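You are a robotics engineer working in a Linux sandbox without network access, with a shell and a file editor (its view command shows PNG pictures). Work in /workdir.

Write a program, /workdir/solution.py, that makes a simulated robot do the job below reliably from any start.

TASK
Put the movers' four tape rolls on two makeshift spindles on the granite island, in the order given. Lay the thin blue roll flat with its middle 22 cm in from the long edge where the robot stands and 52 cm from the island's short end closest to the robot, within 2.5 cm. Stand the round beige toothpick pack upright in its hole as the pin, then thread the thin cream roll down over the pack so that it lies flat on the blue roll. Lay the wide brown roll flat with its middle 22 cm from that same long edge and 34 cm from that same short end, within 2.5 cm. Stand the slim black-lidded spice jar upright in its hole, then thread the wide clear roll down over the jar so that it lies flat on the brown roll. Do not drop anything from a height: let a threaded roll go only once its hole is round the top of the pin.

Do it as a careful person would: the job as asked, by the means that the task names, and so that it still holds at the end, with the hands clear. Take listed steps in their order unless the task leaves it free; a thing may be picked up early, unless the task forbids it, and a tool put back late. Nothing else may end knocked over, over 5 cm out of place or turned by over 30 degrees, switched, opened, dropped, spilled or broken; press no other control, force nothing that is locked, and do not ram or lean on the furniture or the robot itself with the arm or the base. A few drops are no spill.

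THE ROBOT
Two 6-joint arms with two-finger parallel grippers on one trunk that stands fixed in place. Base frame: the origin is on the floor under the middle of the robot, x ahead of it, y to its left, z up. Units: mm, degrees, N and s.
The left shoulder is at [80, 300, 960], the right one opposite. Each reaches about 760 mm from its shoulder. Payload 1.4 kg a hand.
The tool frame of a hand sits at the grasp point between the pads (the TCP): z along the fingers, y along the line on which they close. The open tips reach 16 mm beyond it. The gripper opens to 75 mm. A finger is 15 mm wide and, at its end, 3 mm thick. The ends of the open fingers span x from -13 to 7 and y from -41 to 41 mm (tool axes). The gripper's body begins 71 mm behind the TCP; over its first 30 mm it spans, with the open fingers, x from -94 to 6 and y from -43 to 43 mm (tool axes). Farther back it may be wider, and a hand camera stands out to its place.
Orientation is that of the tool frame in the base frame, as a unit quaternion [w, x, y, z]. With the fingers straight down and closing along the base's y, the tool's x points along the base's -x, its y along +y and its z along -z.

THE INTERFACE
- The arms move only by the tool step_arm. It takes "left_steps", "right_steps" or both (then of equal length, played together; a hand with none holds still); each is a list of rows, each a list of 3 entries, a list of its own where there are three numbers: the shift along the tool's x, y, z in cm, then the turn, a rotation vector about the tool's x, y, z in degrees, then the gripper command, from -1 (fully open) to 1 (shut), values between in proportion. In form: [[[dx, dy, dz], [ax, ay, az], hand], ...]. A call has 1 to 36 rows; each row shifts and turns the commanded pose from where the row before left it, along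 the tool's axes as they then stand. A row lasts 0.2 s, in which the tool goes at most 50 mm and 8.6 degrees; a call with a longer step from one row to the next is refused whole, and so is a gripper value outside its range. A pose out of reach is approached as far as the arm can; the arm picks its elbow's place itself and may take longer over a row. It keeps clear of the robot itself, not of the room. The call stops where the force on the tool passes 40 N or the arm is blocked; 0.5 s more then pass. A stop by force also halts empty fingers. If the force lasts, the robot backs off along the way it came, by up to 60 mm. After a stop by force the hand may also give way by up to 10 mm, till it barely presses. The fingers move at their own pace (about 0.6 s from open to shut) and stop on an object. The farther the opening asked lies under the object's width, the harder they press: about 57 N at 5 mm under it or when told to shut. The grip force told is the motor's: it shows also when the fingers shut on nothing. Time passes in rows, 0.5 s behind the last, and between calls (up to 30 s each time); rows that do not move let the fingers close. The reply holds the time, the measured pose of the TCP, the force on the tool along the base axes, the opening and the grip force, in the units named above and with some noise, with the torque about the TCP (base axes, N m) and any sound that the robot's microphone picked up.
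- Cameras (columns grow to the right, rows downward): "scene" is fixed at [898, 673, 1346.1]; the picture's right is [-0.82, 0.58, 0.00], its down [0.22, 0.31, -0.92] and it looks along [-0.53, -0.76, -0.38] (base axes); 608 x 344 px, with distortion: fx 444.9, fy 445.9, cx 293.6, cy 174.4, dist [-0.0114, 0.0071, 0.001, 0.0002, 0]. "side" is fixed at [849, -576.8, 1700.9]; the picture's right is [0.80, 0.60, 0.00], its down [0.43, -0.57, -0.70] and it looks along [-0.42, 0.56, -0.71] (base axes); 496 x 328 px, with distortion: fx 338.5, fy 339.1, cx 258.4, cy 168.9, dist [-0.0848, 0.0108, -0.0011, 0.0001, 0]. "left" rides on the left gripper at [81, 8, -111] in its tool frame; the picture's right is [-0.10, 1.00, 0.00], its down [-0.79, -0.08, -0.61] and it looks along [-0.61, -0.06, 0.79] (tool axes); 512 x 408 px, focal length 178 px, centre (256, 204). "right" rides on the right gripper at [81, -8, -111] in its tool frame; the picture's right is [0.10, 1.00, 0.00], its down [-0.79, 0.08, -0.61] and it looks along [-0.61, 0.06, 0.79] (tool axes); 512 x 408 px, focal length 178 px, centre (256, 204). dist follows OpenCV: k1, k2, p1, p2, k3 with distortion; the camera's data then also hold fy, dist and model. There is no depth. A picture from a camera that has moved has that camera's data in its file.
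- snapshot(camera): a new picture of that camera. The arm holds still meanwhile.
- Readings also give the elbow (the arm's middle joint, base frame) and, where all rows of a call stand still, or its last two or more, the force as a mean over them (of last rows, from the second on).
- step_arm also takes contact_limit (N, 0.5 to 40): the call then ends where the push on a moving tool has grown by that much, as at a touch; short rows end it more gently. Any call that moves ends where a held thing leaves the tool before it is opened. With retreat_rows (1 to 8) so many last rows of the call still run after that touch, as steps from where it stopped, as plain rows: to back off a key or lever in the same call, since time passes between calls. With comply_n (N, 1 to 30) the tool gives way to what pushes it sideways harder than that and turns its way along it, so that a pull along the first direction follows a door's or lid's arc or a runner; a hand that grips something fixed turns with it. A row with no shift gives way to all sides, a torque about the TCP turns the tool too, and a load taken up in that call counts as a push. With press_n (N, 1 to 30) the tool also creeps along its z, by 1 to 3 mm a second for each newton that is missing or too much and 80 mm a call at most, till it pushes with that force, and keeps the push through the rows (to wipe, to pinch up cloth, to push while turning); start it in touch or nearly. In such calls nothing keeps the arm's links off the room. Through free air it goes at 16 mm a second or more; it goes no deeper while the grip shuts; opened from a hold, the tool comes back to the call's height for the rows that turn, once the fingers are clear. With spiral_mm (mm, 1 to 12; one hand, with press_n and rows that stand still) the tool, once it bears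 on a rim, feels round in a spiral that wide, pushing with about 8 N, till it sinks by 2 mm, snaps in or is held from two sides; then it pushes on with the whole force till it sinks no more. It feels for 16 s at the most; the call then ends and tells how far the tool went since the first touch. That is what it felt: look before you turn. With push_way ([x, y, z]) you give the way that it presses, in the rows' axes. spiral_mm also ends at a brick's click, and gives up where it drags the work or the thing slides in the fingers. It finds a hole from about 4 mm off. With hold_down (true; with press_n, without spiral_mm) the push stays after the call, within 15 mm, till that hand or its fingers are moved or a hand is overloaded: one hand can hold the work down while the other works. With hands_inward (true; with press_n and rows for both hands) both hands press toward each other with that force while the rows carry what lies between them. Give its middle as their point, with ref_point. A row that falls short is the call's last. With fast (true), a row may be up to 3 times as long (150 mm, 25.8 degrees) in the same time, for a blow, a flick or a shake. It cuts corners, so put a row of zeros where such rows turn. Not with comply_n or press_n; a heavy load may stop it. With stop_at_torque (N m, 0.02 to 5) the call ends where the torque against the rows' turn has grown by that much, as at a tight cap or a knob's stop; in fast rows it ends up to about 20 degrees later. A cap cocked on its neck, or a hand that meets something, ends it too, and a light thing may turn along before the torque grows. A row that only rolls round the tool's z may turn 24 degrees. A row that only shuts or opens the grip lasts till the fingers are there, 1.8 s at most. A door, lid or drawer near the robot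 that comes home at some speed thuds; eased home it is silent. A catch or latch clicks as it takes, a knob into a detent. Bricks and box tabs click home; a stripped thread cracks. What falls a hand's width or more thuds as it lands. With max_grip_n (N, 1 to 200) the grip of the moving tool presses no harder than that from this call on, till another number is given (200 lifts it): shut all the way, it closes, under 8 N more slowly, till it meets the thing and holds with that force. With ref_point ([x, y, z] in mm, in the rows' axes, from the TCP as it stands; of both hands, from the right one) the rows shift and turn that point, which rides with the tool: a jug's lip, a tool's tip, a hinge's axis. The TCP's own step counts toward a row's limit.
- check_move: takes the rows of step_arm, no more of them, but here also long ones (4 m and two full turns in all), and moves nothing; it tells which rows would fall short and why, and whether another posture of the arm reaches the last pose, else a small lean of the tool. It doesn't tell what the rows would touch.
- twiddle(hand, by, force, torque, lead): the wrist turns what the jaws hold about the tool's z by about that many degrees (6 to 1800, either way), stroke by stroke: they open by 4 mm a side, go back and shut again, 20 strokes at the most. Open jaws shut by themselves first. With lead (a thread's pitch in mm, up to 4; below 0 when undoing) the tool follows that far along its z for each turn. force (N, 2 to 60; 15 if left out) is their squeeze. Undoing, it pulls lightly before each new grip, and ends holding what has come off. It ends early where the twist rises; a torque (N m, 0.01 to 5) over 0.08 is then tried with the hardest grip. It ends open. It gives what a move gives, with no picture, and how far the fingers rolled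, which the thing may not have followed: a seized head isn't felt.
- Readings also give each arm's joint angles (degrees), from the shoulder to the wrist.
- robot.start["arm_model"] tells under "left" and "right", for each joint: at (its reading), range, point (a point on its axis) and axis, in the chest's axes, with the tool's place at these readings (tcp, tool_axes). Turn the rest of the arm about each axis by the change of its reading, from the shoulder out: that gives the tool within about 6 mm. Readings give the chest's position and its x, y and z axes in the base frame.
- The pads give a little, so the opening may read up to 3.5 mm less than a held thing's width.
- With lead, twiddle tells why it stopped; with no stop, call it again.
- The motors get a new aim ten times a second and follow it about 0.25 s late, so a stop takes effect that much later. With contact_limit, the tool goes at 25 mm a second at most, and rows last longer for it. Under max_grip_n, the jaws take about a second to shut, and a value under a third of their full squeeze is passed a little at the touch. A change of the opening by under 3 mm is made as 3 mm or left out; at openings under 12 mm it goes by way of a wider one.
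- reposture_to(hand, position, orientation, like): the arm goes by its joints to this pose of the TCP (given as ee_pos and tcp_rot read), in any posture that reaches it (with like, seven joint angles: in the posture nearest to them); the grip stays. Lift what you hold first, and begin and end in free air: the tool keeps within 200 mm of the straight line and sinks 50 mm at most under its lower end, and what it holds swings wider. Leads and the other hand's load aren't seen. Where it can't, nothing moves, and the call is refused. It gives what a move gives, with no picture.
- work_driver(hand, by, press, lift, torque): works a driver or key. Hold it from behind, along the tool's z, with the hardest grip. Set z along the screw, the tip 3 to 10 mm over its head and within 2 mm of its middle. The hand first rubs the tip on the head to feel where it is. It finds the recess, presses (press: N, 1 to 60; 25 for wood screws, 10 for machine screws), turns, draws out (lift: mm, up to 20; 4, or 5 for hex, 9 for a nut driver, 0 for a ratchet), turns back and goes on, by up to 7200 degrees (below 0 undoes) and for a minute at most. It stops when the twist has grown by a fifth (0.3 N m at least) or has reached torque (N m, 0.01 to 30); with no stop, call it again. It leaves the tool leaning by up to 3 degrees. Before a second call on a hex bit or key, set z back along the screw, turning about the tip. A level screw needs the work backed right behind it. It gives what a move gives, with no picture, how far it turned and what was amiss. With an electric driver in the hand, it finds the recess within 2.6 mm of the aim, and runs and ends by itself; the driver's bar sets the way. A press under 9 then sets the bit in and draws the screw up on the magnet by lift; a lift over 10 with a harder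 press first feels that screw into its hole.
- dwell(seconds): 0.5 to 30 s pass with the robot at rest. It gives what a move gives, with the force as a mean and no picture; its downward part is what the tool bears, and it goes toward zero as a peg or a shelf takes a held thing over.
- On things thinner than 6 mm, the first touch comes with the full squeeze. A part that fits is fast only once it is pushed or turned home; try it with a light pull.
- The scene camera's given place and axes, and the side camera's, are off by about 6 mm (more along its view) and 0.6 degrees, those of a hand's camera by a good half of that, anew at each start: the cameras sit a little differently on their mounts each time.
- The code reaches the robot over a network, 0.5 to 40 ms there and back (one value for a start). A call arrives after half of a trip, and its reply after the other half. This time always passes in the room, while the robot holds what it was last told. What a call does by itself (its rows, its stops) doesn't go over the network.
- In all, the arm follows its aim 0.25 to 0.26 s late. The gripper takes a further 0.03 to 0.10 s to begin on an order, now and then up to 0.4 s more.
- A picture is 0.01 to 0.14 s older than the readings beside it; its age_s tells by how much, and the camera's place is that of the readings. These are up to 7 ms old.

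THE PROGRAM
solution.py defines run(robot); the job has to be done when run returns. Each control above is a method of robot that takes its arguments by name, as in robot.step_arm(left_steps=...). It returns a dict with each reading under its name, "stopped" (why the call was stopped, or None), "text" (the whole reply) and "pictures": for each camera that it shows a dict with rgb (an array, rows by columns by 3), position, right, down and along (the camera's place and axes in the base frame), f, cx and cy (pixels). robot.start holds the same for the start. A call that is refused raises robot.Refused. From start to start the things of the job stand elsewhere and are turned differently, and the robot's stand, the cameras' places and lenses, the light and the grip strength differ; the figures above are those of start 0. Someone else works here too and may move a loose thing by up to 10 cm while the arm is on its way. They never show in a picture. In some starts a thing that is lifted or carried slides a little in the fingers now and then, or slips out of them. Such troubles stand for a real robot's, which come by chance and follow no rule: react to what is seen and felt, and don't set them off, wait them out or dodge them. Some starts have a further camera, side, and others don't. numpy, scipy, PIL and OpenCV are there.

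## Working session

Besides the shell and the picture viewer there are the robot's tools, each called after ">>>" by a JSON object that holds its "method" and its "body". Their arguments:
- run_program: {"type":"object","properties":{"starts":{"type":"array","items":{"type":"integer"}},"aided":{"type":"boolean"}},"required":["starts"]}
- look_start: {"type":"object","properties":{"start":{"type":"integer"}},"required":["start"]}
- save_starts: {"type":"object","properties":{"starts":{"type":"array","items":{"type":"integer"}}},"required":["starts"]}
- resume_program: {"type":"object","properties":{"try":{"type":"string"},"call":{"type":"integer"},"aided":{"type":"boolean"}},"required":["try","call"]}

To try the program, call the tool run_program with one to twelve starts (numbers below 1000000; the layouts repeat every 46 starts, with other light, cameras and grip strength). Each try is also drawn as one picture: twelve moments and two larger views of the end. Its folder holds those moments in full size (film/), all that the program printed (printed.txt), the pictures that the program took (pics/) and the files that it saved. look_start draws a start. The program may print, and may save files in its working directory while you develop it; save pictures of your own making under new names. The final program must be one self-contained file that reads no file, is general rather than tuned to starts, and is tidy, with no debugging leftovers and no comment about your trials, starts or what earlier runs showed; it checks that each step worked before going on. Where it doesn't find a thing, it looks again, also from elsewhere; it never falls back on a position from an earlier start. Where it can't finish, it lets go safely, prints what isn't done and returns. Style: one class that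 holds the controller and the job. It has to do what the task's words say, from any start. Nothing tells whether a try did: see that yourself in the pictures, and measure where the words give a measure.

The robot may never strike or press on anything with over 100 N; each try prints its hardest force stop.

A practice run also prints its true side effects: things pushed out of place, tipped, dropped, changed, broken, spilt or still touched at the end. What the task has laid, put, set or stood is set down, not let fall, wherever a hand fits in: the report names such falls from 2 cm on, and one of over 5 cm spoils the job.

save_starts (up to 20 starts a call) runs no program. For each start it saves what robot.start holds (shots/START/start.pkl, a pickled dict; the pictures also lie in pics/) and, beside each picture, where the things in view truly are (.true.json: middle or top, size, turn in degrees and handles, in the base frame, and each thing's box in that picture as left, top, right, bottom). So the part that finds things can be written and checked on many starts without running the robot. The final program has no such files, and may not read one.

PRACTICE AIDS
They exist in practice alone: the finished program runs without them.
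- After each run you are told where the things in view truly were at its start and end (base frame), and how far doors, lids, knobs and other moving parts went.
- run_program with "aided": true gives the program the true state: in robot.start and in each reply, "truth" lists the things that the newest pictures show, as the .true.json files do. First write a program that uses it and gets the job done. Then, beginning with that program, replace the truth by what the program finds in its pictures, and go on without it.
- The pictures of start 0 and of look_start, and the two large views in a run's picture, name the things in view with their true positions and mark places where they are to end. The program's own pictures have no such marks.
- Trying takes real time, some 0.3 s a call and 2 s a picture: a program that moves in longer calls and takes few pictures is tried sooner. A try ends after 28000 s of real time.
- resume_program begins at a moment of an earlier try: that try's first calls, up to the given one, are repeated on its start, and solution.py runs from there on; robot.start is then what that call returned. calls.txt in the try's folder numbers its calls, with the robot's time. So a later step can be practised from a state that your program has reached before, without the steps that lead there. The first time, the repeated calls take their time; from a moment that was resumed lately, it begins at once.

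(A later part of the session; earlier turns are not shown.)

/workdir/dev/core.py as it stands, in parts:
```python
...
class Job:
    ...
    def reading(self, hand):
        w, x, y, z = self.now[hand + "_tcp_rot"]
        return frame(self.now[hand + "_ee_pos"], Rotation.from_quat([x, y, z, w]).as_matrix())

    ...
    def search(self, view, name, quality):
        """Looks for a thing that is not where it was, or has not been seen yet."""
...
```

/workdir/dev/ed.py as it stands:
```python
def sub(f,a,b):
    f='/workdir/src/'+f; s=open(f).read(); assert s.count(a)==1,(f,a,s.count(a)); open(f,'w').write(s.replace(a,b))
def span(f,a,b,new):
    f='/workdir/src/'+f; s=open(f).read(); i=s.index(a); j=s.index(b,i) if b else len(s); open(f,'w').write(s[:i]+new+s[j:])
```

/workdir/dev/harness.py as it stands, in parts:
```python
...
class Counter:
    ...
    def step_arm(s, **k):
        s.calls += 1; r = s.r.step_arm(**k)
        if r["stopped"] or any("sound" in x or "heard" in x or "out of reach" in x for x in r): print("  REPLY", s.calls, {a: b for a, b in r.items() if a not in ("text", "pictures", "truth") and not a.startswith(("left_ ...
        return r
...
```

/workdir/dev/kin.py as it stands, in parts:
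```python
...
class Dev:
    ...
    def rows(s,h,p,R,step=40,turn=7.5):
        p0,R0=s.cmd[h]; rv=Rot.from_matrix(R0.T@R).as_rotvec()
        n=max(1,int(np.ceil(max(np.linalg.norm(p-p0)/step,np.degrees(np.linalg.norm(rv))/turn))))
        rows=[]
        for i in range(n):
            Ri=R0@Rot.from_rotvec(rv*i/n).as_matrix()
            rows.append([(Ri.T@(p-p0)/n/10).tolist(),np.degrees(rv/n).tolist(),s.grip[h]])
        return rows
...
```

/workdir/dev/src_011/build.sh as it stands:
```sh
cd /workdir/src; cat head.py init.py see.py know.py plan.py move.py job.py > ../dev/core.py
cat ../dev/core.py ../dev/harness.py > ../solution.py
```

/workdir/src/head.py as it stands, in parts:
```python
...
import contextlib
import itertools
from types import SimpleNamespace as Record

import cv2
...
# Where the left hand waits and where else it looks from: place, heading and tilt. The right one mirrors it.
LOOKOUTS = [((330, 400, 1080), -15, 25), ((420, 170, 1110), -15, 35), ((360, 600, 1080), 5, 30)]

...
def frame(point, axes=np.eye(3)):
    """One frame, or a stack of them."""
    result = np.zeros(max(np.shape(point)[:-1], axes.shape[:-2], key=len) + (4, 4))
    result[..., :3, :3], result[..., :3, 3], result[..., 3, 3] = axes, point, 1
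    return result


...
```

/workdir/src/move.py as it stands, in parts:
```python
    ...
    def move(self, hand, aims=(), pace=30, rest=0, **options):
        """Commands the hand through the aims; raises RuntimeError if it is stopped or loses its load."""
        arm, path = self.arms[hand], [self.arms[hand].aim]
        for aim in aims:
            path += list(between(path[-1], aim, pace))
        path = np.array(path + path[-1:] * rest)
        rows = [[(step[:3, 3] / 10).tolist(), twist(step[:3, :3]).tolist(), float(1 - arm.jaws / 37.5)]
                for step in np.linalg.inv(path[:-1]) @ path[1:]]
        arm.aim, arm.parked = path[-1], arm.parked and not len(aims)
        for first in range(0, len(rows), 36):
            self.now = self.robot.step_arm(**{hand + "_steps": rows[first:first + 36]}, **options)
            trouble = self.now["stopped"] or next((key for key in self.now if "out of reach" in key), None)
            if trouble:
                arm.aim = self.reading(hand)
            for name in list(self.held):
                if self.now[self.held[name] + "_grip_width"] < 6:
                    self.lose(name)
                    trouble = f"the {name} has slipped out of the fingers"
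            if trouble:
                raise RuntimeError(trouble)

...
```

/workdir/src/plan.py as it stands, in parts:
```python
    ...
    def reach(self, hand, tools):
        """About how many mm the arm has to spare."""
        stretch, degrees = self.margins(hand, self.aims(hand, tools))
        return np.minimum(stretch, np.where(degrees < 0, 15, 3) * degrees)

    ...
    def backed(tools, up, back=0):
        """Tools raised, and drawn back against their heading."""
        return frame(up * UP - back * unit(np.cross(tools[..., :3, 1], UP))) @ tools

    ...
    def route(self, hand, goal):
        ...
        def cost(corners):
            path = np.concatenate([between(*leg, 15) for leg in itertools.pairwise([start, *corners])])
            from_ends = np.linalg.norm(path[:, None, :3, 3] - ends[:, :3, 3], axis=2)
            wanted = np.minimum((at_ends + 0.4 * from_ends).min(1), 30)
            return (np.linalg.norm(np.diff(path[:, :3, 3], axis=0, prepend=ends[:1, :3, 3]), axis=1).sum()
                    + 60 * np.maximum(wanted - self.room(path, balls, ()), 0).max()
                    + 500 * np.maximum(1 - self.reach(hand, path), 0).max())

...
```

```bash
cd /workdir; for s in 53 7; do grep -E "left aim \[ *3[234][0-9]\.[0-9]* +(39|40|41)" runs/023_start$s/moves.txt | cut -c1-150 | python -c "
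import sys,re
for l in sys.stdin:
    j=[float(x) for x in re.search(r'at \[(.*?)\] \[(.*?)\]',l).group(2).split(',')]; print(l.strip()[:120], round(j[1]+j[3]+j[4],1))
" | head -12; echo; done
```

```text
3 8.4 left aim [ 330.  400. 1092.] at [ 329.5  400.4 1091.2] [-24.1, -2.4, 0.0, 81.2, 81.1, 75.0, -36.0] [-1.1, -1.2, -2 159.9
5 11.2 left aim [ 330.  400. 1092.] at [ 329.6  400.4 1091.3] [-24.1, -2.4, 0.0, 81.2, 81.1, 75.0, -36.0] [-0.9, -1.7, - 159.9
208 210.8 left aim [ 338.5  407.1 1082.2] at [ 345.7  404.4 1099. ] [-23.1, 4.7, 0.0, 71.5, 86.1, 76.1, -34.0] [-2.5, -2 162.3
210 213.9 left aim [ 347.5  403.7 1104.3] at [ 347.5  403.7 1104.3] [-22.9, 5.6, 0.0, 69.1, 87.5, 76.0, -33.9] [-2.2, -1 162.2
211 214.8 left aim [ 347.5  403.7 1104.3] at [ 347.5  403.7 1104.4] [-22.9, 5.6, 0.0, 69.1, 87.5, 76.0, -33.9] [-2.5, -1 162.2
212 217.3 left aim [ 347.6  403.7 1104.5] at [ 347.6  403.7 1104.5] [-22.9, 5.6, 0.0, 69.1, 87.5, 76.0, -33.9] [-2.8, -1 162.2
213 218.3 left aim [ 347.6  403.7 1104.5] at [ 347.6  403.7 1104.5] [-22.9, 5.6, 0.0, 69.1, 87.5, 76.0, -33.9] [-1.8, -1 162.2
214 220.7 left aim [ 347.7  403.4 1106. ] at [ 347.7  403.4 1106. ] [-22.9, 5.6, 0.0, 68.7, 87.7, 75.9, -33.9] [0.2, 0.9 162.0
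215 221.6 left aim [ 347.7  403.4 1106. ] at [ 347.6  403.8 1105.9] [-22.9, 5.7, 0.0, 68.6, 87.7, 75.9, -33.9] [-1.6, -0 162.0
216 224.5 left aim [ 347.7  403.8 1106. ] at [ 347.7  403.8 1106. ] [-22.9, 5.7, 0.0, 68.6, 87.7, 75.9, -33.9] [-0.6, 0. 162.0
217 225.3 left aim [ 348.2  403.9 1106.1] at [ 348.2  403.9 1106.1] [-22.9, 5.6, 0.0, 68.7, 87.5, 75.9, -33.9] [3.1, 2.4 161.8

3 8.7 left aim [ 330.  400. 1092.] at [ 328.7  399.5 1091.5] [-24.0, -2.6, 0.0, 81.3, 81.2, 74.9, -36.1] [-3.0, -2.8, -5 159.9
5 11.4 left aim [ 330.  400. 1092.] at [ 328.7  399.5 1091.7] [-24.0, -2.6, 0.0, 81.3, 81.2, 74.9, -36.1] [-1.6, -2.9, - 159.9
204 202.7 left aim [ 333.7  404.  1084. ] at [ 336.2  405.4 1079.3] [-24.2, 1.1, 0.0, 80.2, 81.5, 75.5, -34.9] [-0.4, -0 162.8
359 360.9 left aim [ 342.3  399.9 1079.5] at [ 347.1  400.2 1072.9] [-22.3, 1.9, 0.0, 80.9, 79.2, 76.2, -33.4] [-0.9, -0 162.0
413 415.9 left aim [ 346.2  402.6 1080.6] at [ 350.2  400.8 1074.3] [-22.0, 3.0, 0.0, 79.3, 80.1, 76.6, -33.5] [0.8, -1. 162.4
```

```bash
cd /workdir/src; PYTHONPATH=../dev python - <<'E'
from ed import *
span('move.py','''        arm.aim, arm.parked = path[-1], arm.parked and not len(aims)''','''            for name in list(self.held):
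                if self.now[self.held''','''        lag = np.clip((arm.aim - self.reading(hand))[:3, 3], -20, 20)
        arm.aim, arm.parked = path[-1], arm.parked and not len(aims)
        for first in range(0, len(rows), 36):
            self.now = self.robot.step_arm(**{hand + "_steps": rows[first:first + 36]}, **options)
            short = any(float(mm) > 2 for mm in re.findall(r"short by ([\\d.]+) mm", self.now["text"]))
            trouble = self.now["stopped"] or short and f"the {hand} arm cannot get there"
            if trouble:
                arm.aim = frame(lag) @ self.reading(hand)
''')
sub('head.py','import itertools\n','import itertools\nimport re\n')
sub('head.py','((330, 400, 1080), -15, 25), ((420, 170, 1110), -15, 35), ((360, 600, 1080), 5, 30)','((330, 400, 1075), -15, 31), ((420, 170, 1110), -15, 35), ((360, 600, 1080), 5, 38)')
sub('plan.py','np.maximum(1 - self.reach(hand, path), 0).max())','np.maximum(1 - self.reach(hand, self.backed(path, 20)), 0).max())')
E
cat ../dev/ed.py; sed -n 1,28p move.py; sh build.sh
```

```text
def sub(f,a,b):
    f='/workdir/src/'+f; s=open(f).read(); assert s.count(a)==1,(f,a,s.count(a)); open(f,'w').write(s.replace(a,b))
def span(f,a,b,new):
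    f='/workdir/src/'+f; s=open(f).read(); i=s.index(a); j=s.index(b,i) if b else len(s); open(f,'w').write(s[:i]+new+s[j:])

    # ---- Moving

    def move(self, hand, aims=(), pace=30, rest=0, **options):
        """Commands the hand through the aims; raises RuntimeError if it is stopped or loses its load."""
        arm, path = self.arms[hand], [self.arms[hand].aim]
        for aim in aims:
            path += list(between(path[-1], aim, pace))
        path = np.array(path + path[-1:] * rest)
        rows = [[(step[:3, 3] / 10).tolist(), twist(step[:3, :3]).tolist(), float(1 - arm.jaws / 37.5)]
                for step in np.linalg.inv(path[:-1]) @ path[1:]]
        lag = np.clip((arm.aim - self.reading(hand))[:3, 3], -20, 20)
        arm.aim, arm.parked = path[-1], arm.parked and not len(aims)
        for first in range(0, len(rows), 36):
            self.now = self.robot.step_arm(**{hand + "_steps": rows[first:first + 36]}, **options)
            short = any(float(mm) > 2 for mm in re.findall(r"short by ([\d.]+) mm", self.now["text"]))
            trouble = self.now["stopped"] or short and f"the {hand} arm cannot get there"
            if trouble:
                arm.aim = frame(lag) @ self.reading(hand)
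            for name in list(self.held):
                if self.now[self.held[name] + "_grip_width"] < 6:
                    self.lose(name)
                    trouble = f"the {name} has slipped out of the fingers"
            if trouble:
                raise RuntimeError(trouble)

    def lose(self, name):
        foot = self.pose(name)[:3]
```

>>> {"method": "run_program", "body": {"starts": [53,46,47,48,50,51,52,54,55,56,57,59], "aided": true}}

```text
start 53: the program ran to its end; ended at 286 s after 297 calls; force stops 0; side effects: none; picture: runs/024_start53/film.png
truly, at the start (base frame, mm): masking tape roll middle [502.0, -157.0, 926.0], turned 6.0 degrees; near corner of the island top [540.0, 0.0, 914.0], turned -90.0 degrees; toothpick pack middle [700.0, -116.0, 947.0], turned -90.0 degrees; masking tape roll middle [614.0, -304.0, 926.0], turned -146.0 degrees; packing tape roll middle [598.0, 192.0, 938.0], turned -91.0 degrees; paprika jar middle [829.0, 267.0, 964.0], turned -116.0 degrees; packing tape roll middle [620.0, 314.0, 938.0], turned -90.0 degrees; cutlery top drawer middle [599.0, 90.0, 769.0], slid to 0.0 (shut 0.0, open 430.0); toddler drawer middle [597.0, -610.0, 768.0], slid to 0.0 (shut 0.0, open 430.0)
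truly, at the end (base frame, mm): masking tape roll middle [601.0, -92.0, 926.0], turned 5.0 degrees; near corner of the island top [540.0, 0.0, 914.0], turned -90.0 degrees; toothpick pack middle [604.0, -95.0, 947.0], turned -96.0 degrees; masking tape roll middle [604.0, -90.0, 950.0], turned -125.0 degrees; packing tape roll middle [603.0, 85.0, 938.0], turned -103.0 degrees; paprika jar middle [829.0, 267.0, 964.0], turned -116.0 degrees; packing tape roll middle [620.0, 314.0, 938.0], turned -90.0 degrees; drinking glass middle [720.0, -500.0, 969.0], turned -90.0 degrees
truly, parts that move: cutlery top drawer slides from 0 (shut) to 430 (open) mm: 0 at the start, 0 to 0 on the way, 0 at the end; toddler drawer slides from 0 (shut) to 430 (open) mm: 0 at the start, 0 to 0 on the way, 0 at the end; wipes tub lid turns from 0 (shut) to 110 (open) degrees: -0 at the start, -0 to -0 on the way, -0 at the end; cutlery second drawer slides from 0 (shut) to 430 (open) mm: 0 at the start, 0 to 0 on the way, 0 at the end
re; short by 0.0 mm and 3.0 degrees)"}
PICK clear left cost 216
  REPLY 210 {'stopped': None, 'clock': 210.4, 'left hand out of reach, approached as far as the arm can': "row 1 (row 1: the arm can't take that pose from this posture; short by 4.0 mm and 1.0 degrees)"}
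Setback: the left arm cannot get there
PICK clear left cost 220
Setback: the fingers do not get round the clear
PICK clear left cost 239
Setback: the fingers do not get round the clear
PICK clear left cost 248
Setback: the fingers do not get round the clear
PICK clear left cost 251
Setback: the fingers do not get round the clear
PICK clear left cost 245
Setback: the fingers do not get round the clear
Stopped: the fingers do not get round the clear
Not done: stand the spice jar in the brown roll; thread the clear roll over the jar
VERDICT mask(1,-2,12) mask(4,0,36) toot(4,-5,33) pack(3,-5,24) pack(20,224,24) papr(229,177,50)

start 46: the program ran to its end; ended at 294 s after 303 calls; force stops 0; side effects: none; picture: runs/024_start46/film.png
truly, at the start (base frame, mm): masking tape roll middle [392.0, -105.0, 926.0], turned -57.0 degrees; near corner of the island top [490.0, 50.0, 914.0], turned -90.0 degrees; toothpick pack middle [685.0, -110.0, 947.0], turned -90.0 degrees; masking tape roll middle [606.0, -233.0, 926.0], turned 87.0 degrees; packing tape roll middle [398.0, 236.0, 938.0], turned 177.0 degrees; paprika jar middle [640.0, 101.0, 964.0], turned -4.0 degrees; packing tape roll middle [597.0, 298.0, 938.0], turned -87.0 degrees; cutlery top drawer middle [549.0, 140.0, 769.0], slid to 0.0 (shut 0.0, open 430.0); toddler drawer middle [547.0, -560.0, 768.0], slid to 0.0 (shut 0.0, open 430.0); drinking glass middle [670.0, -450.0, 969.0], turned -90.0 degrees
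truly, at the end (base frame, mm): masking tape roll middle [553.0, -41.0, 926.0], turned -56.0 degrees; near corner of the island top [490.0, 50.0, 914.0], turned -90.0 degrees; toothpick pack middle [553.0, -41.0, 947.0], turned -81.0 degrees; masking tape roll middle [550.0, -38.0, 950.0], turned 119.0 degrees; packing tape roll middle [551.0, 137.0, 938.0], turned 173.0 degrees; paprika jar middle [551.0, 137.0, 964.0], turned -3.0 degrees; packing tape roll middle [552.0, 135.0, 986.0], turned -106.0 degrees; drinking glass middle [670.0, -450.0, 969.0], turned -90.0 degrees; drinking glass middle [680.0, -550.0, 969.0], turned -90.0 degrees; toddler drawer middle [547.0, -560.0, 768.0], slid to 0.0 (shut 0.0, open 430.0)
truly, parts that move: cutlery top drawer slides from 0 (shut) to 430 (open) mm: 0 at the start, 0 to 0 on the way, 0 at the end; toddler drawer slides from 0 (shut) to 430 (open) mm: 0 at the start, 0 to 0 on the way, 0 at the end; cutlery second drawer slides from 0 (shut) to 430 (open) mm: 0 at the start, 0 to 0 on the way, 0 at the end; wipes tub lid turns from 0 (shut) to 110 (open) degrees: -0 at the start, -0 to -0 on the way, -0 at the end
Both spindles are done.
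VERDICT mask(3,-1,12) mask(0,2,36) toot(3,-1,33) pack(1,-3,24) pack(2,-5,72) papr(1,-3,50)

start 47: the program ran to its end; ended at 307 s after 325 calls; force stops 0; side effects: none; picture: runs/024_start47/film.png
truly, at the start (base frame, mm): masking tape roll middle [450.0, -153.0, 926.0], turned 84.0 degrees; near corner of the island top [490.0, -50.0, 914.0], turned -90.0 degrees; toothpick pack middle [650.0, -140.0, 947.0], turned -90.0 degrees; masking tape roll middle [497.0, -336.0, 926.0], turned -103.0 degrees; packing tape roll middle [449.0, 118.0, 938.0], turned 111.0 degrees; paprika jar middle [652.0, 149.0, 964.0], turned -172.0 degrees; packing tape roll middle [570.0, 290.0, 938.0], turned -90.0 degrees; cutlery top drawer middle [549.0, 40.0, 769.0], slid to 0.0 (shut 0.0, open 430.0); drinking glass middle [670.0, -550.0, 969.0], turned -90.0 degrees
truly, at the end (base frame, mm): masking tape roll middle [552.0, -144.0, 926.0], turned 76.0 degrees; near corner of the island top [490.0, -50.0, 914.0], turned -90.0 degrees; toothpick pack middle [556.0, -146.0, 947.0], turned -87.0 degrees; masking tape roll middle [552.0, -145.0, 950.0], turned -76.0 degrees; packing tape roll middle [554.0, 38.0, 938.0], turned 114.0 degrees; paprika jar middle [553.0, 38.0, 964.0], turned 175.0 degrees; packing tape roll middle [552.0, 34.0, 986.0], turned -120.0 degrees; drinking glass middle [670.0, -550.0, 969.0], turned -90.0 degrees
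truly, parts that move: cutlery top drawer slides from 0 (shut) to 430 (open) mm: 0 at the start, 0 to 0 on the way, 0 at the end
Setback: the brown is not where it was
Both spindles are done.
VERDICT mask(2,-4,12) mask(2,-5,36) toot(6,-6,33) pack(4,-2,24) pack(2,-6,72) papr(3,-2,50)

start 48: the program ran to its end; ended at 304 s after 313 calls; force stops 0; side effects: none; picture: runs/024_start48/film.png
truly, at the start (base frame, mm): masking tape roll middle [487.0, -117.0, 926.0], turned -93.0 degrees; near corner of the island top [490.0, 50.0, 914.0], turned -90.0 degrees; toothpick pack middle [698.0, -110.0, 947.0], turned -90.0 degrees; masking tape roll middle [561.0, -250.0, 926.0], turned -73.0 degrees; packing tape roll middle [415.0, 234.0, 938.0], turned 49.0 degrees; paprika jar middle [695.0, 130.0, 964.0], turned 94.0 degrees; packing tape roll middle [588.0, 301.0, 938.0], turned -176.0 degrees; cutlery top drawer middle [549.0, 140.0, 769.0], slid to 0.0 (shut 0.0, open 430.0); toddler drawer middle [547.0, -560.0, 768.0], slid to 0.0 (shut 0.0, open 430.0); drinking glass middle [670.0, -450.0, 969.0], turned -90.0 degrees
truly, at the end (base frame, mm): masking tape roll middle [550.0, -39.0, 926.0], turned -84.0 degrees; near corner of the island top [490.0, 50.0, 914.0], turned -90.0 degrees; toothpick pack middle [553.0, -42.0, 947.0], turned -79.0 degrees; masking tape roll middle [551.0, -38.0, 950.0], turned -48.0 degrees; packing tape roll middle [551.0, 139.0, 938.0], turned 28.0 degrees; paprika jar middle [548.0, 140.0, 964.0], turned 111.0 degrees; packing tape roll middle [549.0, 137.0, 986.0], turned 167.0 degrees; drinking glass middle [670.0, -450.0, 969.0], turned -90.0 degrees; drinking glass middle [680.0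, -550.0, 969.0], turned -90.0 degrees; toddler drawer middle [547.0, -560.0, 768.0], slid to 0.0 (shut 0.0, open 430.0)
truly, parts that move: cutlery top drawer slides from 0 (shut) to 430 (open) mm: 0 at the start, 0 to 0 on the way, 0 at the end; toddler drawer slides from 0 (shut) to 430 (open) mm: 0 at the start, 0 to 0 on the way, 0 at the end; cutlery second drawer slides from 0 (shut) to 430 (open) mm: 0 at the start, 0 to 0 on the way, 0 at the end; wipes tub lid turns from 0 (shut) to 110 (open) degrees: -0 at the start, -0 to -0 on the way, -0 at the end
Setback: the clear is not where it was
Both spindles are done.
VERDICT mask(0,1,12) mask(1,2,36) toot(3,-2,33) pack(1,-1,24) pack(-1,-3,72) papr(-2,0,50)

start 50: the program ran to its end; ended at 300 s after 311 calls; force stops 0; side effects: none; picture: runs/024_start50/film.png
truly, at the start (base frame, mm): masking tape roll middle [567.0, -89.0, 926.0], turned 99.0 degrees; near corner of the island top [540.0, 100.0, 914.0], turned -90.0 degrees; toothpick pack middle [700.0, -117.0, 947.0], turned -90.0 degrees; masking tape roll middle [620.0, -227.0, 926.0], turned -90.0 degrees; packing tape roll middle [482.0, 207.0, 938.0], turned 91.0 degrees; paprika jar middle [714.0, 109.0, 964.0], turned -24.0 degrees; packing tape roll middle [626.0, 341.0, 938.0], turned 80.0 degrees; cutlery top drawer middle [599.0, 190.0, 769.0], slid to 0.0 (shut 0.0, open 430.0); toddler drawer middle [597.0, -510.0, 768.0], slid to 0.0 (shut 0.0, open 430.0); drinking glass middle [720.0, -400.0, 969.0], turned -90.0 degrees
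truly, at the end (base frame, mm): masking tape roll middle [601.0, 9.0, 926.0], turned 107.0 degrees; near corner of the island top [540.0, 100.0, 914.0], turned -90.0 degrees; toothpick pack middle [604.0, 6.0, 947.0], turned -66.0 degrees; masking tape roll middle [602.0, 9.0, 950.0], turned -66.0 degrees; packing tape roll middle [602.0, 187.0, 938.0], turned 95.0 degrees; paprika jar middle [602.0, 191.0, 964.0], turned -39.0 degrees; packing tape roll middle [602.0, 188.0, 986.0], turned 92.0 degrees; drinking glass middle [720.0, -400.0, 969.0], turned -90.0 degrees; drinking glass middle [730.0, -500.0, 969.0], turned -90.0 degrees; toddler drawer middle [597.0, -510.0, 768.0], slid to 0.0 (shut 0.0, open 430.0)
truly, parts that move: cutlery top drawer slides from 0 (shut) to 430 (open) mm: 0 at the start, 0 to 0 on the way, 0 at the end; toddler drawer slides from 0 (shut) to 430 (open) mm: 0 at the start, 0 to 0 on the way, 0 at the end; cutlery second drawer slides from 0 (shut) to 430 (open) mm: 0 at the start, 0 to 0 on the way, 0 at the end; wipes tub lid turns from 0 (shut) to 110 (open) degrees: -0 at the start, -0 to -0 on the way, -0 at the end
Both spindles are done.
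VERDICT mask(1,-1,12) mask(2,-1,36) toot(4,-4,33) pack(2,-3,24) pack(2,-2,72) papr(2,1,50)

start 51: the program ran to its end; ended at 276 s after 279 calls; force stops 0; side effects: none; picture: runs/024_start51/film.png
truly, at the start (base frame, mm): masking tape roll middle [394.0, -169.0, 926.0], turned -6.0 degrees; near corner of the island top [490.0, 50.0, 914.0], turned -90.0 degrees; toothpick pack middle [650.0, -139.0, 947.0], turned -90.0 degrees; masking tape roll middle [570.0, -249.0, 926.0], turned -90.0 degrees; packing tape roll middle [457.0, 105.0, 938.0], turned -12.0 degrees; paprika jar middle [687.0, 125.0, 964.0], turned 23.0 degrees; packing tape roll middle [604.0, 306.0, 938.0], turned -34.0 degrees; cutlery top drawer middle [549.0, 140.0, 769.0], slid to 0.0 (shut 0.0, open 430.0); toddler drawer middle [547.0, -560.0, 768.0], slid to 0.0 (shut 0.0, open 430.0); drinking glass middle [670.0, -450.0, 969.0], turned -90.0 degrees
truly, at the end (base frame, mm): masking tape roll middle [551.0, -40.0, 926.0], turned 6.0 degrees; near corner of the island top [490.0, 50.0, 914.0], turned -90.0 degrees; toothpick pack middle [553.0, -42.0, 947.0], turned -78.0 degrees; masking tape roll middle [551.0, -39.0, 950.0], turned -66.0 degrees; packing tape roll middle [553.0, 138.0, 938.0], turned -3.0 degrees; paprika jar middle [551.0, 138.0, 964.0], turned 41.0 degrees; packing tape roll middle [549.0, 134.0, 986.0], turned -64.0 degrees; drinking glass middle [670.0, -450.0, 969.0], turned -90.0 degrees; drinking glass middle [680.0, -550.0, 969.0], turned -90.0 degrees; toddler drawer middle [547.0, -560.0, 768.0], slid to 0.0 (shut 0.0, open 430.0)
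truly, parts that move: cutlery top drawer slides from 0 (shut) to 430 (open) mm: 0 at the start, 0 to 0 on the way, 0 at the end; toddler drawer slides from 0 (shut) to 430 (open) mm: 0 at the start, 0 to 0 on the way, 0 at the end; cutlery second drawer slides from 0 (shut) to 430 (open) mm: 0 at the start, 0 to 0 on the way, 0 at the end; wipes tub lid turns from 0 (shut) to 110 (open) degrees: -0 at the start, -0 to -0 on the way, -0 at the end
Both spindles are done.
VERDICT mask(1,0,12) mask(1,1,36) toot(3,-2,33) pack(3,-2,24) pack(-1,-6,72) papr(1,-2,50)

start 52: the program ran to its end; ended at 318 s after 324 calls; force stops 0; side effects: none; picture: runs/024_start52/film.png
truly, at the start (base frame, mm): masking tape roll middle [455.0, -253.0, 926.0], turned 48.0 degrees; near corner of the island top [540.0, 0.0, 914.0], turned -90.0 degrees; toothpick pack middle [700.0, -217.0, 947.0], turned -90.0 degrees; masking tape roll middle [620.0, -327.0, 926.0], turned -90.0 degrees; packing tape roll middle [473.0, 95.0, 938.0], turned -73.0 degrees; paprika jar middle [726.0, 96.0, 964.0], turned 65.0 degrees; packing tape roll middle [632.0, 286.0, 938.0], turned 136.0 degrees; cutlery top drawer middle [599.0, 90.0, 769.0], slid to 0.0 (shut 0.0, open 430.0); toddler drawer middle [597.0, -610.0, 768.0], slid to 0.0 (shut 0.0, open 430.0)
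truly, at the end (base frame, mm): masking tape roll middle [603.0, -92.0, 926.0], turned 64.0 degrees; near corner of the island top [540.0, 0.0, 914.0], turned -90.0 degrees; toothpick pack middle [608.0, -94.0, 947.0], turned -77.0 degrees; masking tape roll middle [606.0, -89.0, 950.0], turned -65.0 degrees; packing tape roll middle [602.0, 88.0, 938.0], turned -68.0 degrees; paprika jar middle [605.0, 88.0, 964.0], turned 80.0 degrees; packing tape roll middle [604.0, 86.0, 986.0], turned 107.0 degrees; drinking glass middle [720.0, -500.0, 969.0], turned -90.0 degrees
truly, parts that move: cutlery top drawer slides from 0 (shut) to 430 (open) mm: 0 at the start, 0 to 0 on the way, 0 at the end; toddler drawer slides from 0 (shut) to 430 (open) mm: 0 at the start, 0 to 0 on the way, 0 at the end; cutlery second drawer slides from 0 (shut) to 430 (open) mm: 0 at the start, 0 to 0 on the way, 0 at the end; wipes tub lid turns from 0 (shut) to 110 (open) degrees: -0 at the start, -0 to -0 on the way, -0 at the end
Both spindles are done.
VERDICT mask(3,-2,12) mask(6,1,36) toot(8,-4,33) pack(2,-2,24) pack(4,-4,72) papr(5,-2,50)

start 54: the program ran to its end; ended at 299 s after 302 calls; force stops 0; side effects: none; picture: runs/024_start54/film.png
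truly, at the start (base frame, mm): masking tape roll middle [430.0, -129.0, 926.0], turned -10.0 degrees; near corner of the island top [490.0, 50.0, 914.0], turned -90.0 degrees; toothpick pack middle [650.0, -81.0, 947.0], turned -90.0 degrees; masking tape roll middle [591.0, -245.0, 926.0], turned -3.0 degrees; packing tape roll middle [456.0, 210.0, 938.0], turned 118.0 degrees; paprika jar middle [703.0, 364.0, 964.0], turned 41.0 degrees; packing tape roll middle [570.0, 349.0, 938.0], turned -90.0 degrees; cutlery top drawer middle [549.0, 140.0, 769.0], slid to 0.0 (shut 0.0, open 430.0); toddler drawer middle [547.0, -560.0, 768.0], slid to 0.0 (shut 0.0, open 430.0); drinking glass middle [670.0, -450.0, 969.0], turned -90.0 degrees
truly, at the end (base frame, mm): masking tape roll middle [550.0, -41.0, 926.0], turned -4.0 degrees; near corner of the island top [490.0, 50.0, 914.0], turned -90.0 degrees; toothpick pack middle [553.0, -42.0, 947.0], turned -83.0 degrees; masking tape roll middle [552.0, -40.0, 950.0], turned 21.0 degrees; packing tape roll middle [553.0, 136.0, 938.0], turned 105.0 degrees; paprika jar middle [556.0, 135.0, 964.0], turned 57.0 degrees; packing tape roll middle [555.0, 132.0, 986.0], turned -117.0 degrees; drinking glass middle [670.0, -450.0, 969.0], turned -90.0 degrees; drinking glass middle [680.0, -550.0, 969.0], turned -90.0 degrees; toddler drawer middle [547.0, -560.0, 768.0], slid to 0.0 (shut 0.0, open 430.0)
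truly, parts that move: cutlery top drawer slides from 0 (shut) to 430 (open) mm: 0 at the start, 0 to 0 on the way, 0 at the end; toddler drawer slides from 0 (shut) to 430 (open) mm: 0 at the start, 0 to 0 on the way, 0 at the end; cutlery second drawer slides from 0 (shut) to 430 (open) mm: 0 at the start, 0 to 0 on the way, 0 at the end; wipes tub lid turns from 0 (shut) to 110 (open) degrees: -0 at the start, -0 to -0 on the way, -0 at the end
Both spindles are done.
VERDICT mask(0,-1,12) mask(2,0,36) toot(3,-2,33) pack(3,-4,24) pack(5,-8,72) papr(6,-5,50)

start 55: the program ran to its end; ended at 295 s after 303 calls; force stops 0; side effects: none; picture: runs/024_start55/film.png
truly, at the start (base frame, mm): masking tape roll middle [482.0, -131.0, 926.0], turned -97.0 degrees; near corner of the island top [490.0, 50.0, 914.0], turned -90.0 degrees; toothpick pack middle [650.0, -149.0, 947.0], turned -90.0 degrees; masking tape roll middle [570.0, -259.0, 926.0], turned -90.0 degrees; packing tape roll middle [477.0, 138.0, 938.0], turned 178.0 degrees; paprika jar middle [659.0, 136.0, 964.0], turned -138.0 degrees; packing tape roll middle [561.0, 335.0, 938.0], turned -91.0 degrees; cutlery top drawer middle [549.0, 140.0, 769.0], slid to 0.0 (shut 0.0, open 430.0); toddler drawer middle [547.0, -560.0, 768.0], slid to 0.0 (shut 0.0, open 430.0); drinking glass middle [670.0, -450.0, 969.0], turned -90.0 degrees
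truly, at the end (base frame, mm): masking tape roll middle [554.0, -44.0, 926.0], turned -91.0 degrees; near corner of the island top [490.0, 50.0, 914.0], turned -90.0 degrees; toothpick pack middle [558.0, -46.0, 947.0], turned -76.0 degrees; masking tape roll middle [554.0, -44.0, 950.0], turned -65.0 degrees; packing tape roll middle [556.0, 134.0, 938.0], turned -175.0 degrees; paprika jar middle [555.0, 133.0, 964.0], turned -121.0 degrees; packing tape roll middle [559.0, 129.0, 986.0], turned -116.0 degrees; drinking glass middle [670.0, -450.0, 969.0], turned -90.0 degrees; drinking glass middle [680.0, -550.0, 969.0], turned -90.0 degrees; toddler drawer middle [547.0, -560.0, 768.0], slid to 0.0 (shut 0.0, open 430.0)
truly, parts that move: cutlery top drawer slides from 0 (shut) to 430 (open) mm: 0 at the start, 0 to 0 on the way, 0 at the end; toddler drawer slides from 0 (shut) to 430 (open) mm: 0 at the start, 0 to 0 on the way, 0 at the end; wipes tub lid turns from 0 (shut) to 110 (open) degrees: -0 at the start, -0 to -0 on the way, -0 at the end
  REPLY 292 {'stopped': None, 'clock': 284.3, 'left hand out of reach, approached as far as the arm can': "row 1 (row 1: the arm can't take that pose from this posture; short by 0.0 mm and 4.0 degrees)"}
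Both spindles are done.
VERDICT mask(4,-4,12) mask(4,-4,36) toot(8,-6,33) pack(6,-6,24) pack(9,-11,72) papr(5,-7,50)

start 56: the program ran to its end; ended at 291 s after 300 calls; force stops 0; side effects: none; picture: runs/024_start56/film.png
truly, at the start (base frame, mm): masking tape roll middle [492.0, -97.0, 926.0], turned 5.0 degrees; near corner of the island top [540.0, 50.0, 914.0], turned -90.0 degrees; toothpick pack middle [700.0, -152.0, 947.0], turned -90.0 degrees; masking tape roll middle [620.0, -262.0, 926.0], turned -90.0 degrees; packing tape roll middle [481.0, 273.0, 938.0], turned 92.0 degrees; paprika jar middle [695.0, 136.0, 964.0], turned 159.0 degrees; packing tape roll middle [632.0, 314.0, 938.0], turned -172.0 degrees; cutlery top drawer middle [599.0, 140.0, 769.0], slid to 0.0 (shut 0.0, open 430.0); toddler drawer middle [597.0, -560.0, 768.0], slid to 0.0 (shut 0.0, open 430.0); drinking glass middle [720.0, -450.0, 969.0], turned -90.0 degrees
truly, at the end (base frame, mm): masking tape roll middle [603.0, -38.0, 926.0], turned 3.0 degrees; near corner of the island top [540.0, 50.0, 914.0], turned -90.0 degrees; toothpick pack middle [606.0, -42.0, 947.0], turned -78.0 degrees; masking tape roll middle [605.0, -39.0, 950.0], turned -70.0 degrees; packing tape roll middle [595.0, 140.0, 938.0], turned 76.0 degrees; paprika jar middle [597.0, 140.0, 964.0], turned 179.0 degrees; packing tape roll middle [598.0, 137.0, 986.0], turned 167.0 degrees; drinking glass middle [720.0, -450.0, 969.0], turned -90.0 degrees; toddler drawer middle [597.0, -560.0, 768.0], slid to 0.0 (shut 0.0, open 430.0); drinking glass middle [730.0, -550.0, 969.0], turned -90.0 degrees
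truly, parts that move: cutlery top drawer slides from 0 (shut) to 430 (open) mm: 0 at the start, 0 to 0 on the way, 0 at the end; toddler drawer slides from 0 (shut) to 430 (open) mm: 0 at the start, 0 to 0 on the way, 0 at the end; wipes tub lid turns from 0 (shut) to 110 (open) degrees: -0 at the start, -0 to -0 on the way, -0 at the end; cutlery second drawer slides from 0 (shut) to 430 (open) mm: 0 at the start, 0 to 0 on the way, 0 at the end
Both spindles are done.
VERDICT mask(3,2,12) mask(5,1,36) toot(6,-2,33) pack(-5,0,24) pack(-2,-3,72) papr(-3,0,50)

start 57: the program ran to its end; ended at 275 s after 282 calls; force stops 0; side effects: none; picture: runs/024_start57/film.png
truly, at the start (base frame, mm): masking tape roll middle [410.0, -102.0, 926.0], turned 46.0 degrees; near corner of the island top [490.0, 50.0, 914.0], turned -90.0 degrees; toothpick pack middle [696.0, -110.0, 947.0], turned -90.0 degrees; masking tape roll middle [616.0, -220.0, 926.0], turned -90.0 degrees; packing tape roll middle [392.0, 190.0, 938.0], turned 58.0 degrees; paprika jar middle [673.0, 178.0, 964.0], turned 27.0 degrees; packing tape roll middle [587.0, 304.0, 938.0], turned 120.0 degrees; cutlery top drawer middle [549.0, 140.0, 769.0], slid to 0.0 (shut 0.0, open 430.0); toddler drawer middle [547.0, -560.0, 768.0], slid to 0.0 (shut 0.0, open 430.0); drinking glass middle [670.0, -450.0, 969.0], turned -90.0 degrees
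truly, at the end (base frame, mm): masking tape roll middle [552.0, -42.0, 926.0], turned 50.0 degrees; near corner of the island top [490.0, 50.0, 914.0], turned -90.0 degrees; toothpick pack middle [556.0, -44.0, 947.0], turned -68.0 degrees; masking tape roll middle [553.0, -40.0, 950.0], turned -67.0 degrees; packing tape roll middle [554.0, 136.0, 938.0], turned 63.0 degrees; paprika jar middle [553.0, 135.0, 964.0], turned 18.0 degrees; packing tape roll middle [553.0, 132.0, 986.0], turned 101.0 degrees; drinking glass middle [670.0, -450.0, 969.0], turned -90.0 degrees; drinking glass middle [680.0, -550.0, 969.0], turned -90.0 degrees; toddler drawer middle [547.0, -560.0, 768.0], slid to 0.0 (shut 0.0, open 430.0)
truly, parts that move: cutlery top drawer slides from 0 (shut) to 430 (open) mm: 0 at the start, 0 to 0 on the way, 0 at the end; toddler drawer slides from 0 (shut) to 430 (open) mm: 0 at the start, 0 to 0 on the way, 0 at the end; cutlery second drawer slides from 0 (shut) to 430 (open) mm: 0 at the start, 0 to 0 on the way, 0 at the end; wipes tub lid turns from 0 (shut) to 110 (open) degrees: -0 at the start, -0 to -0 on the way, -0 at the end
Both spindles are done.
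VERDICT mask(2,-2,12) mask(3,0,36) toot(6,-4,33) pack(4,-4,24) pack(3,-8,72) papr(3,-5,50)

start 59: the program ran to its end; ended at 296 s after 305 calls; force stops 0; side effects: none; picture: runs/024_start59/film.png
truly, at the start (base frame, mm): masking tape roll middle [373.0, -118.0, 926.0], turned 91.0 degrees; near corner of the island top [490.0, 0.0, 914.0], turned -90.0 degrees; toothpick pack middle [650.0, -131.0, 947.0], turned -90.0 degrees; masking tape roll middle [584.0, -235.0, 926.0], turned 87.0 degrees; packing tape roll middle [373.0, 188.0, 938.0], turned 6.0 degrees; paprika jar middle [653.0, 168.0, 964.0], turned -75.0 degrees; packing tape roll middle [570.0, 299.0, 938.0], turned -90.0 degrees; cutlery top drawer middle [549.0, 90.0, 769.0], slid to 0.0 (shut 0.0, open 430.0); toddler drawer middle [547.0, -610.0, 768.0], slid to 0.0 (shut 0.0, open 430.0); drinking glass middle [670.0, -500.0, 969.0], turned -90.0 degrees
truly, at the end (base frame, mm): masking tape roll middle [552.0, -91.0, 926.0], turned 89.0 degrees; near corner of the island top [490.0, 0.0, 914.0], turned -90.0 degrees; toothpick pack middle [554.0, -90.0, 947.0], turned -83.0 degrees; masking tape roll middle [549.0, -90.0, 950.0], turned 91.0 degrees; packing tape roll middle [549.0, 88.0, 938.0], turned 7.0 degrees; paprika jar middle [548.0, 89.0, 964.0], turned -86.0 degrees; packing tape roll middle [549.0, 88.0, 986.0], turned -125.0 degrees; drinking glass middle [670.0, -500.0, 969.0], turned -90.0 degrees; drinking glass middle [680.0, -600.0, 969.0], turned -90.0 degrees; toddler drawer middle [547.0, -610.0, 768.0], slid to 0.0 (shut 0.0, open 430.0)
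truly, parts that move: cutlery top drawer slides from 0 (shut) to 430 (open) mm: 0 at the start, 0 to 0 on the way, 0 at the end; toddler drawer slides from 0 (shut) to 430 (open) mm: 0 at the start, 0 to 0 on the way, 0 at the end; cutlery second drawer slides from 0 (shut) to 430 (open) mm: 0 at the start, 0 to 0 on the way, 0 at the end; wipes tub lid turns from 0 (shut) to 110 (open) degrees: -0 at the start, -0 to -0 on the way, -0 at the end
Both spindles are done.
VERDICT mask(2,-1,12) mask(-1,0,36) toot(4,0,33) pack(-1,-2,24) pack(-1,-2,72) papr(-2,-1,50)
```

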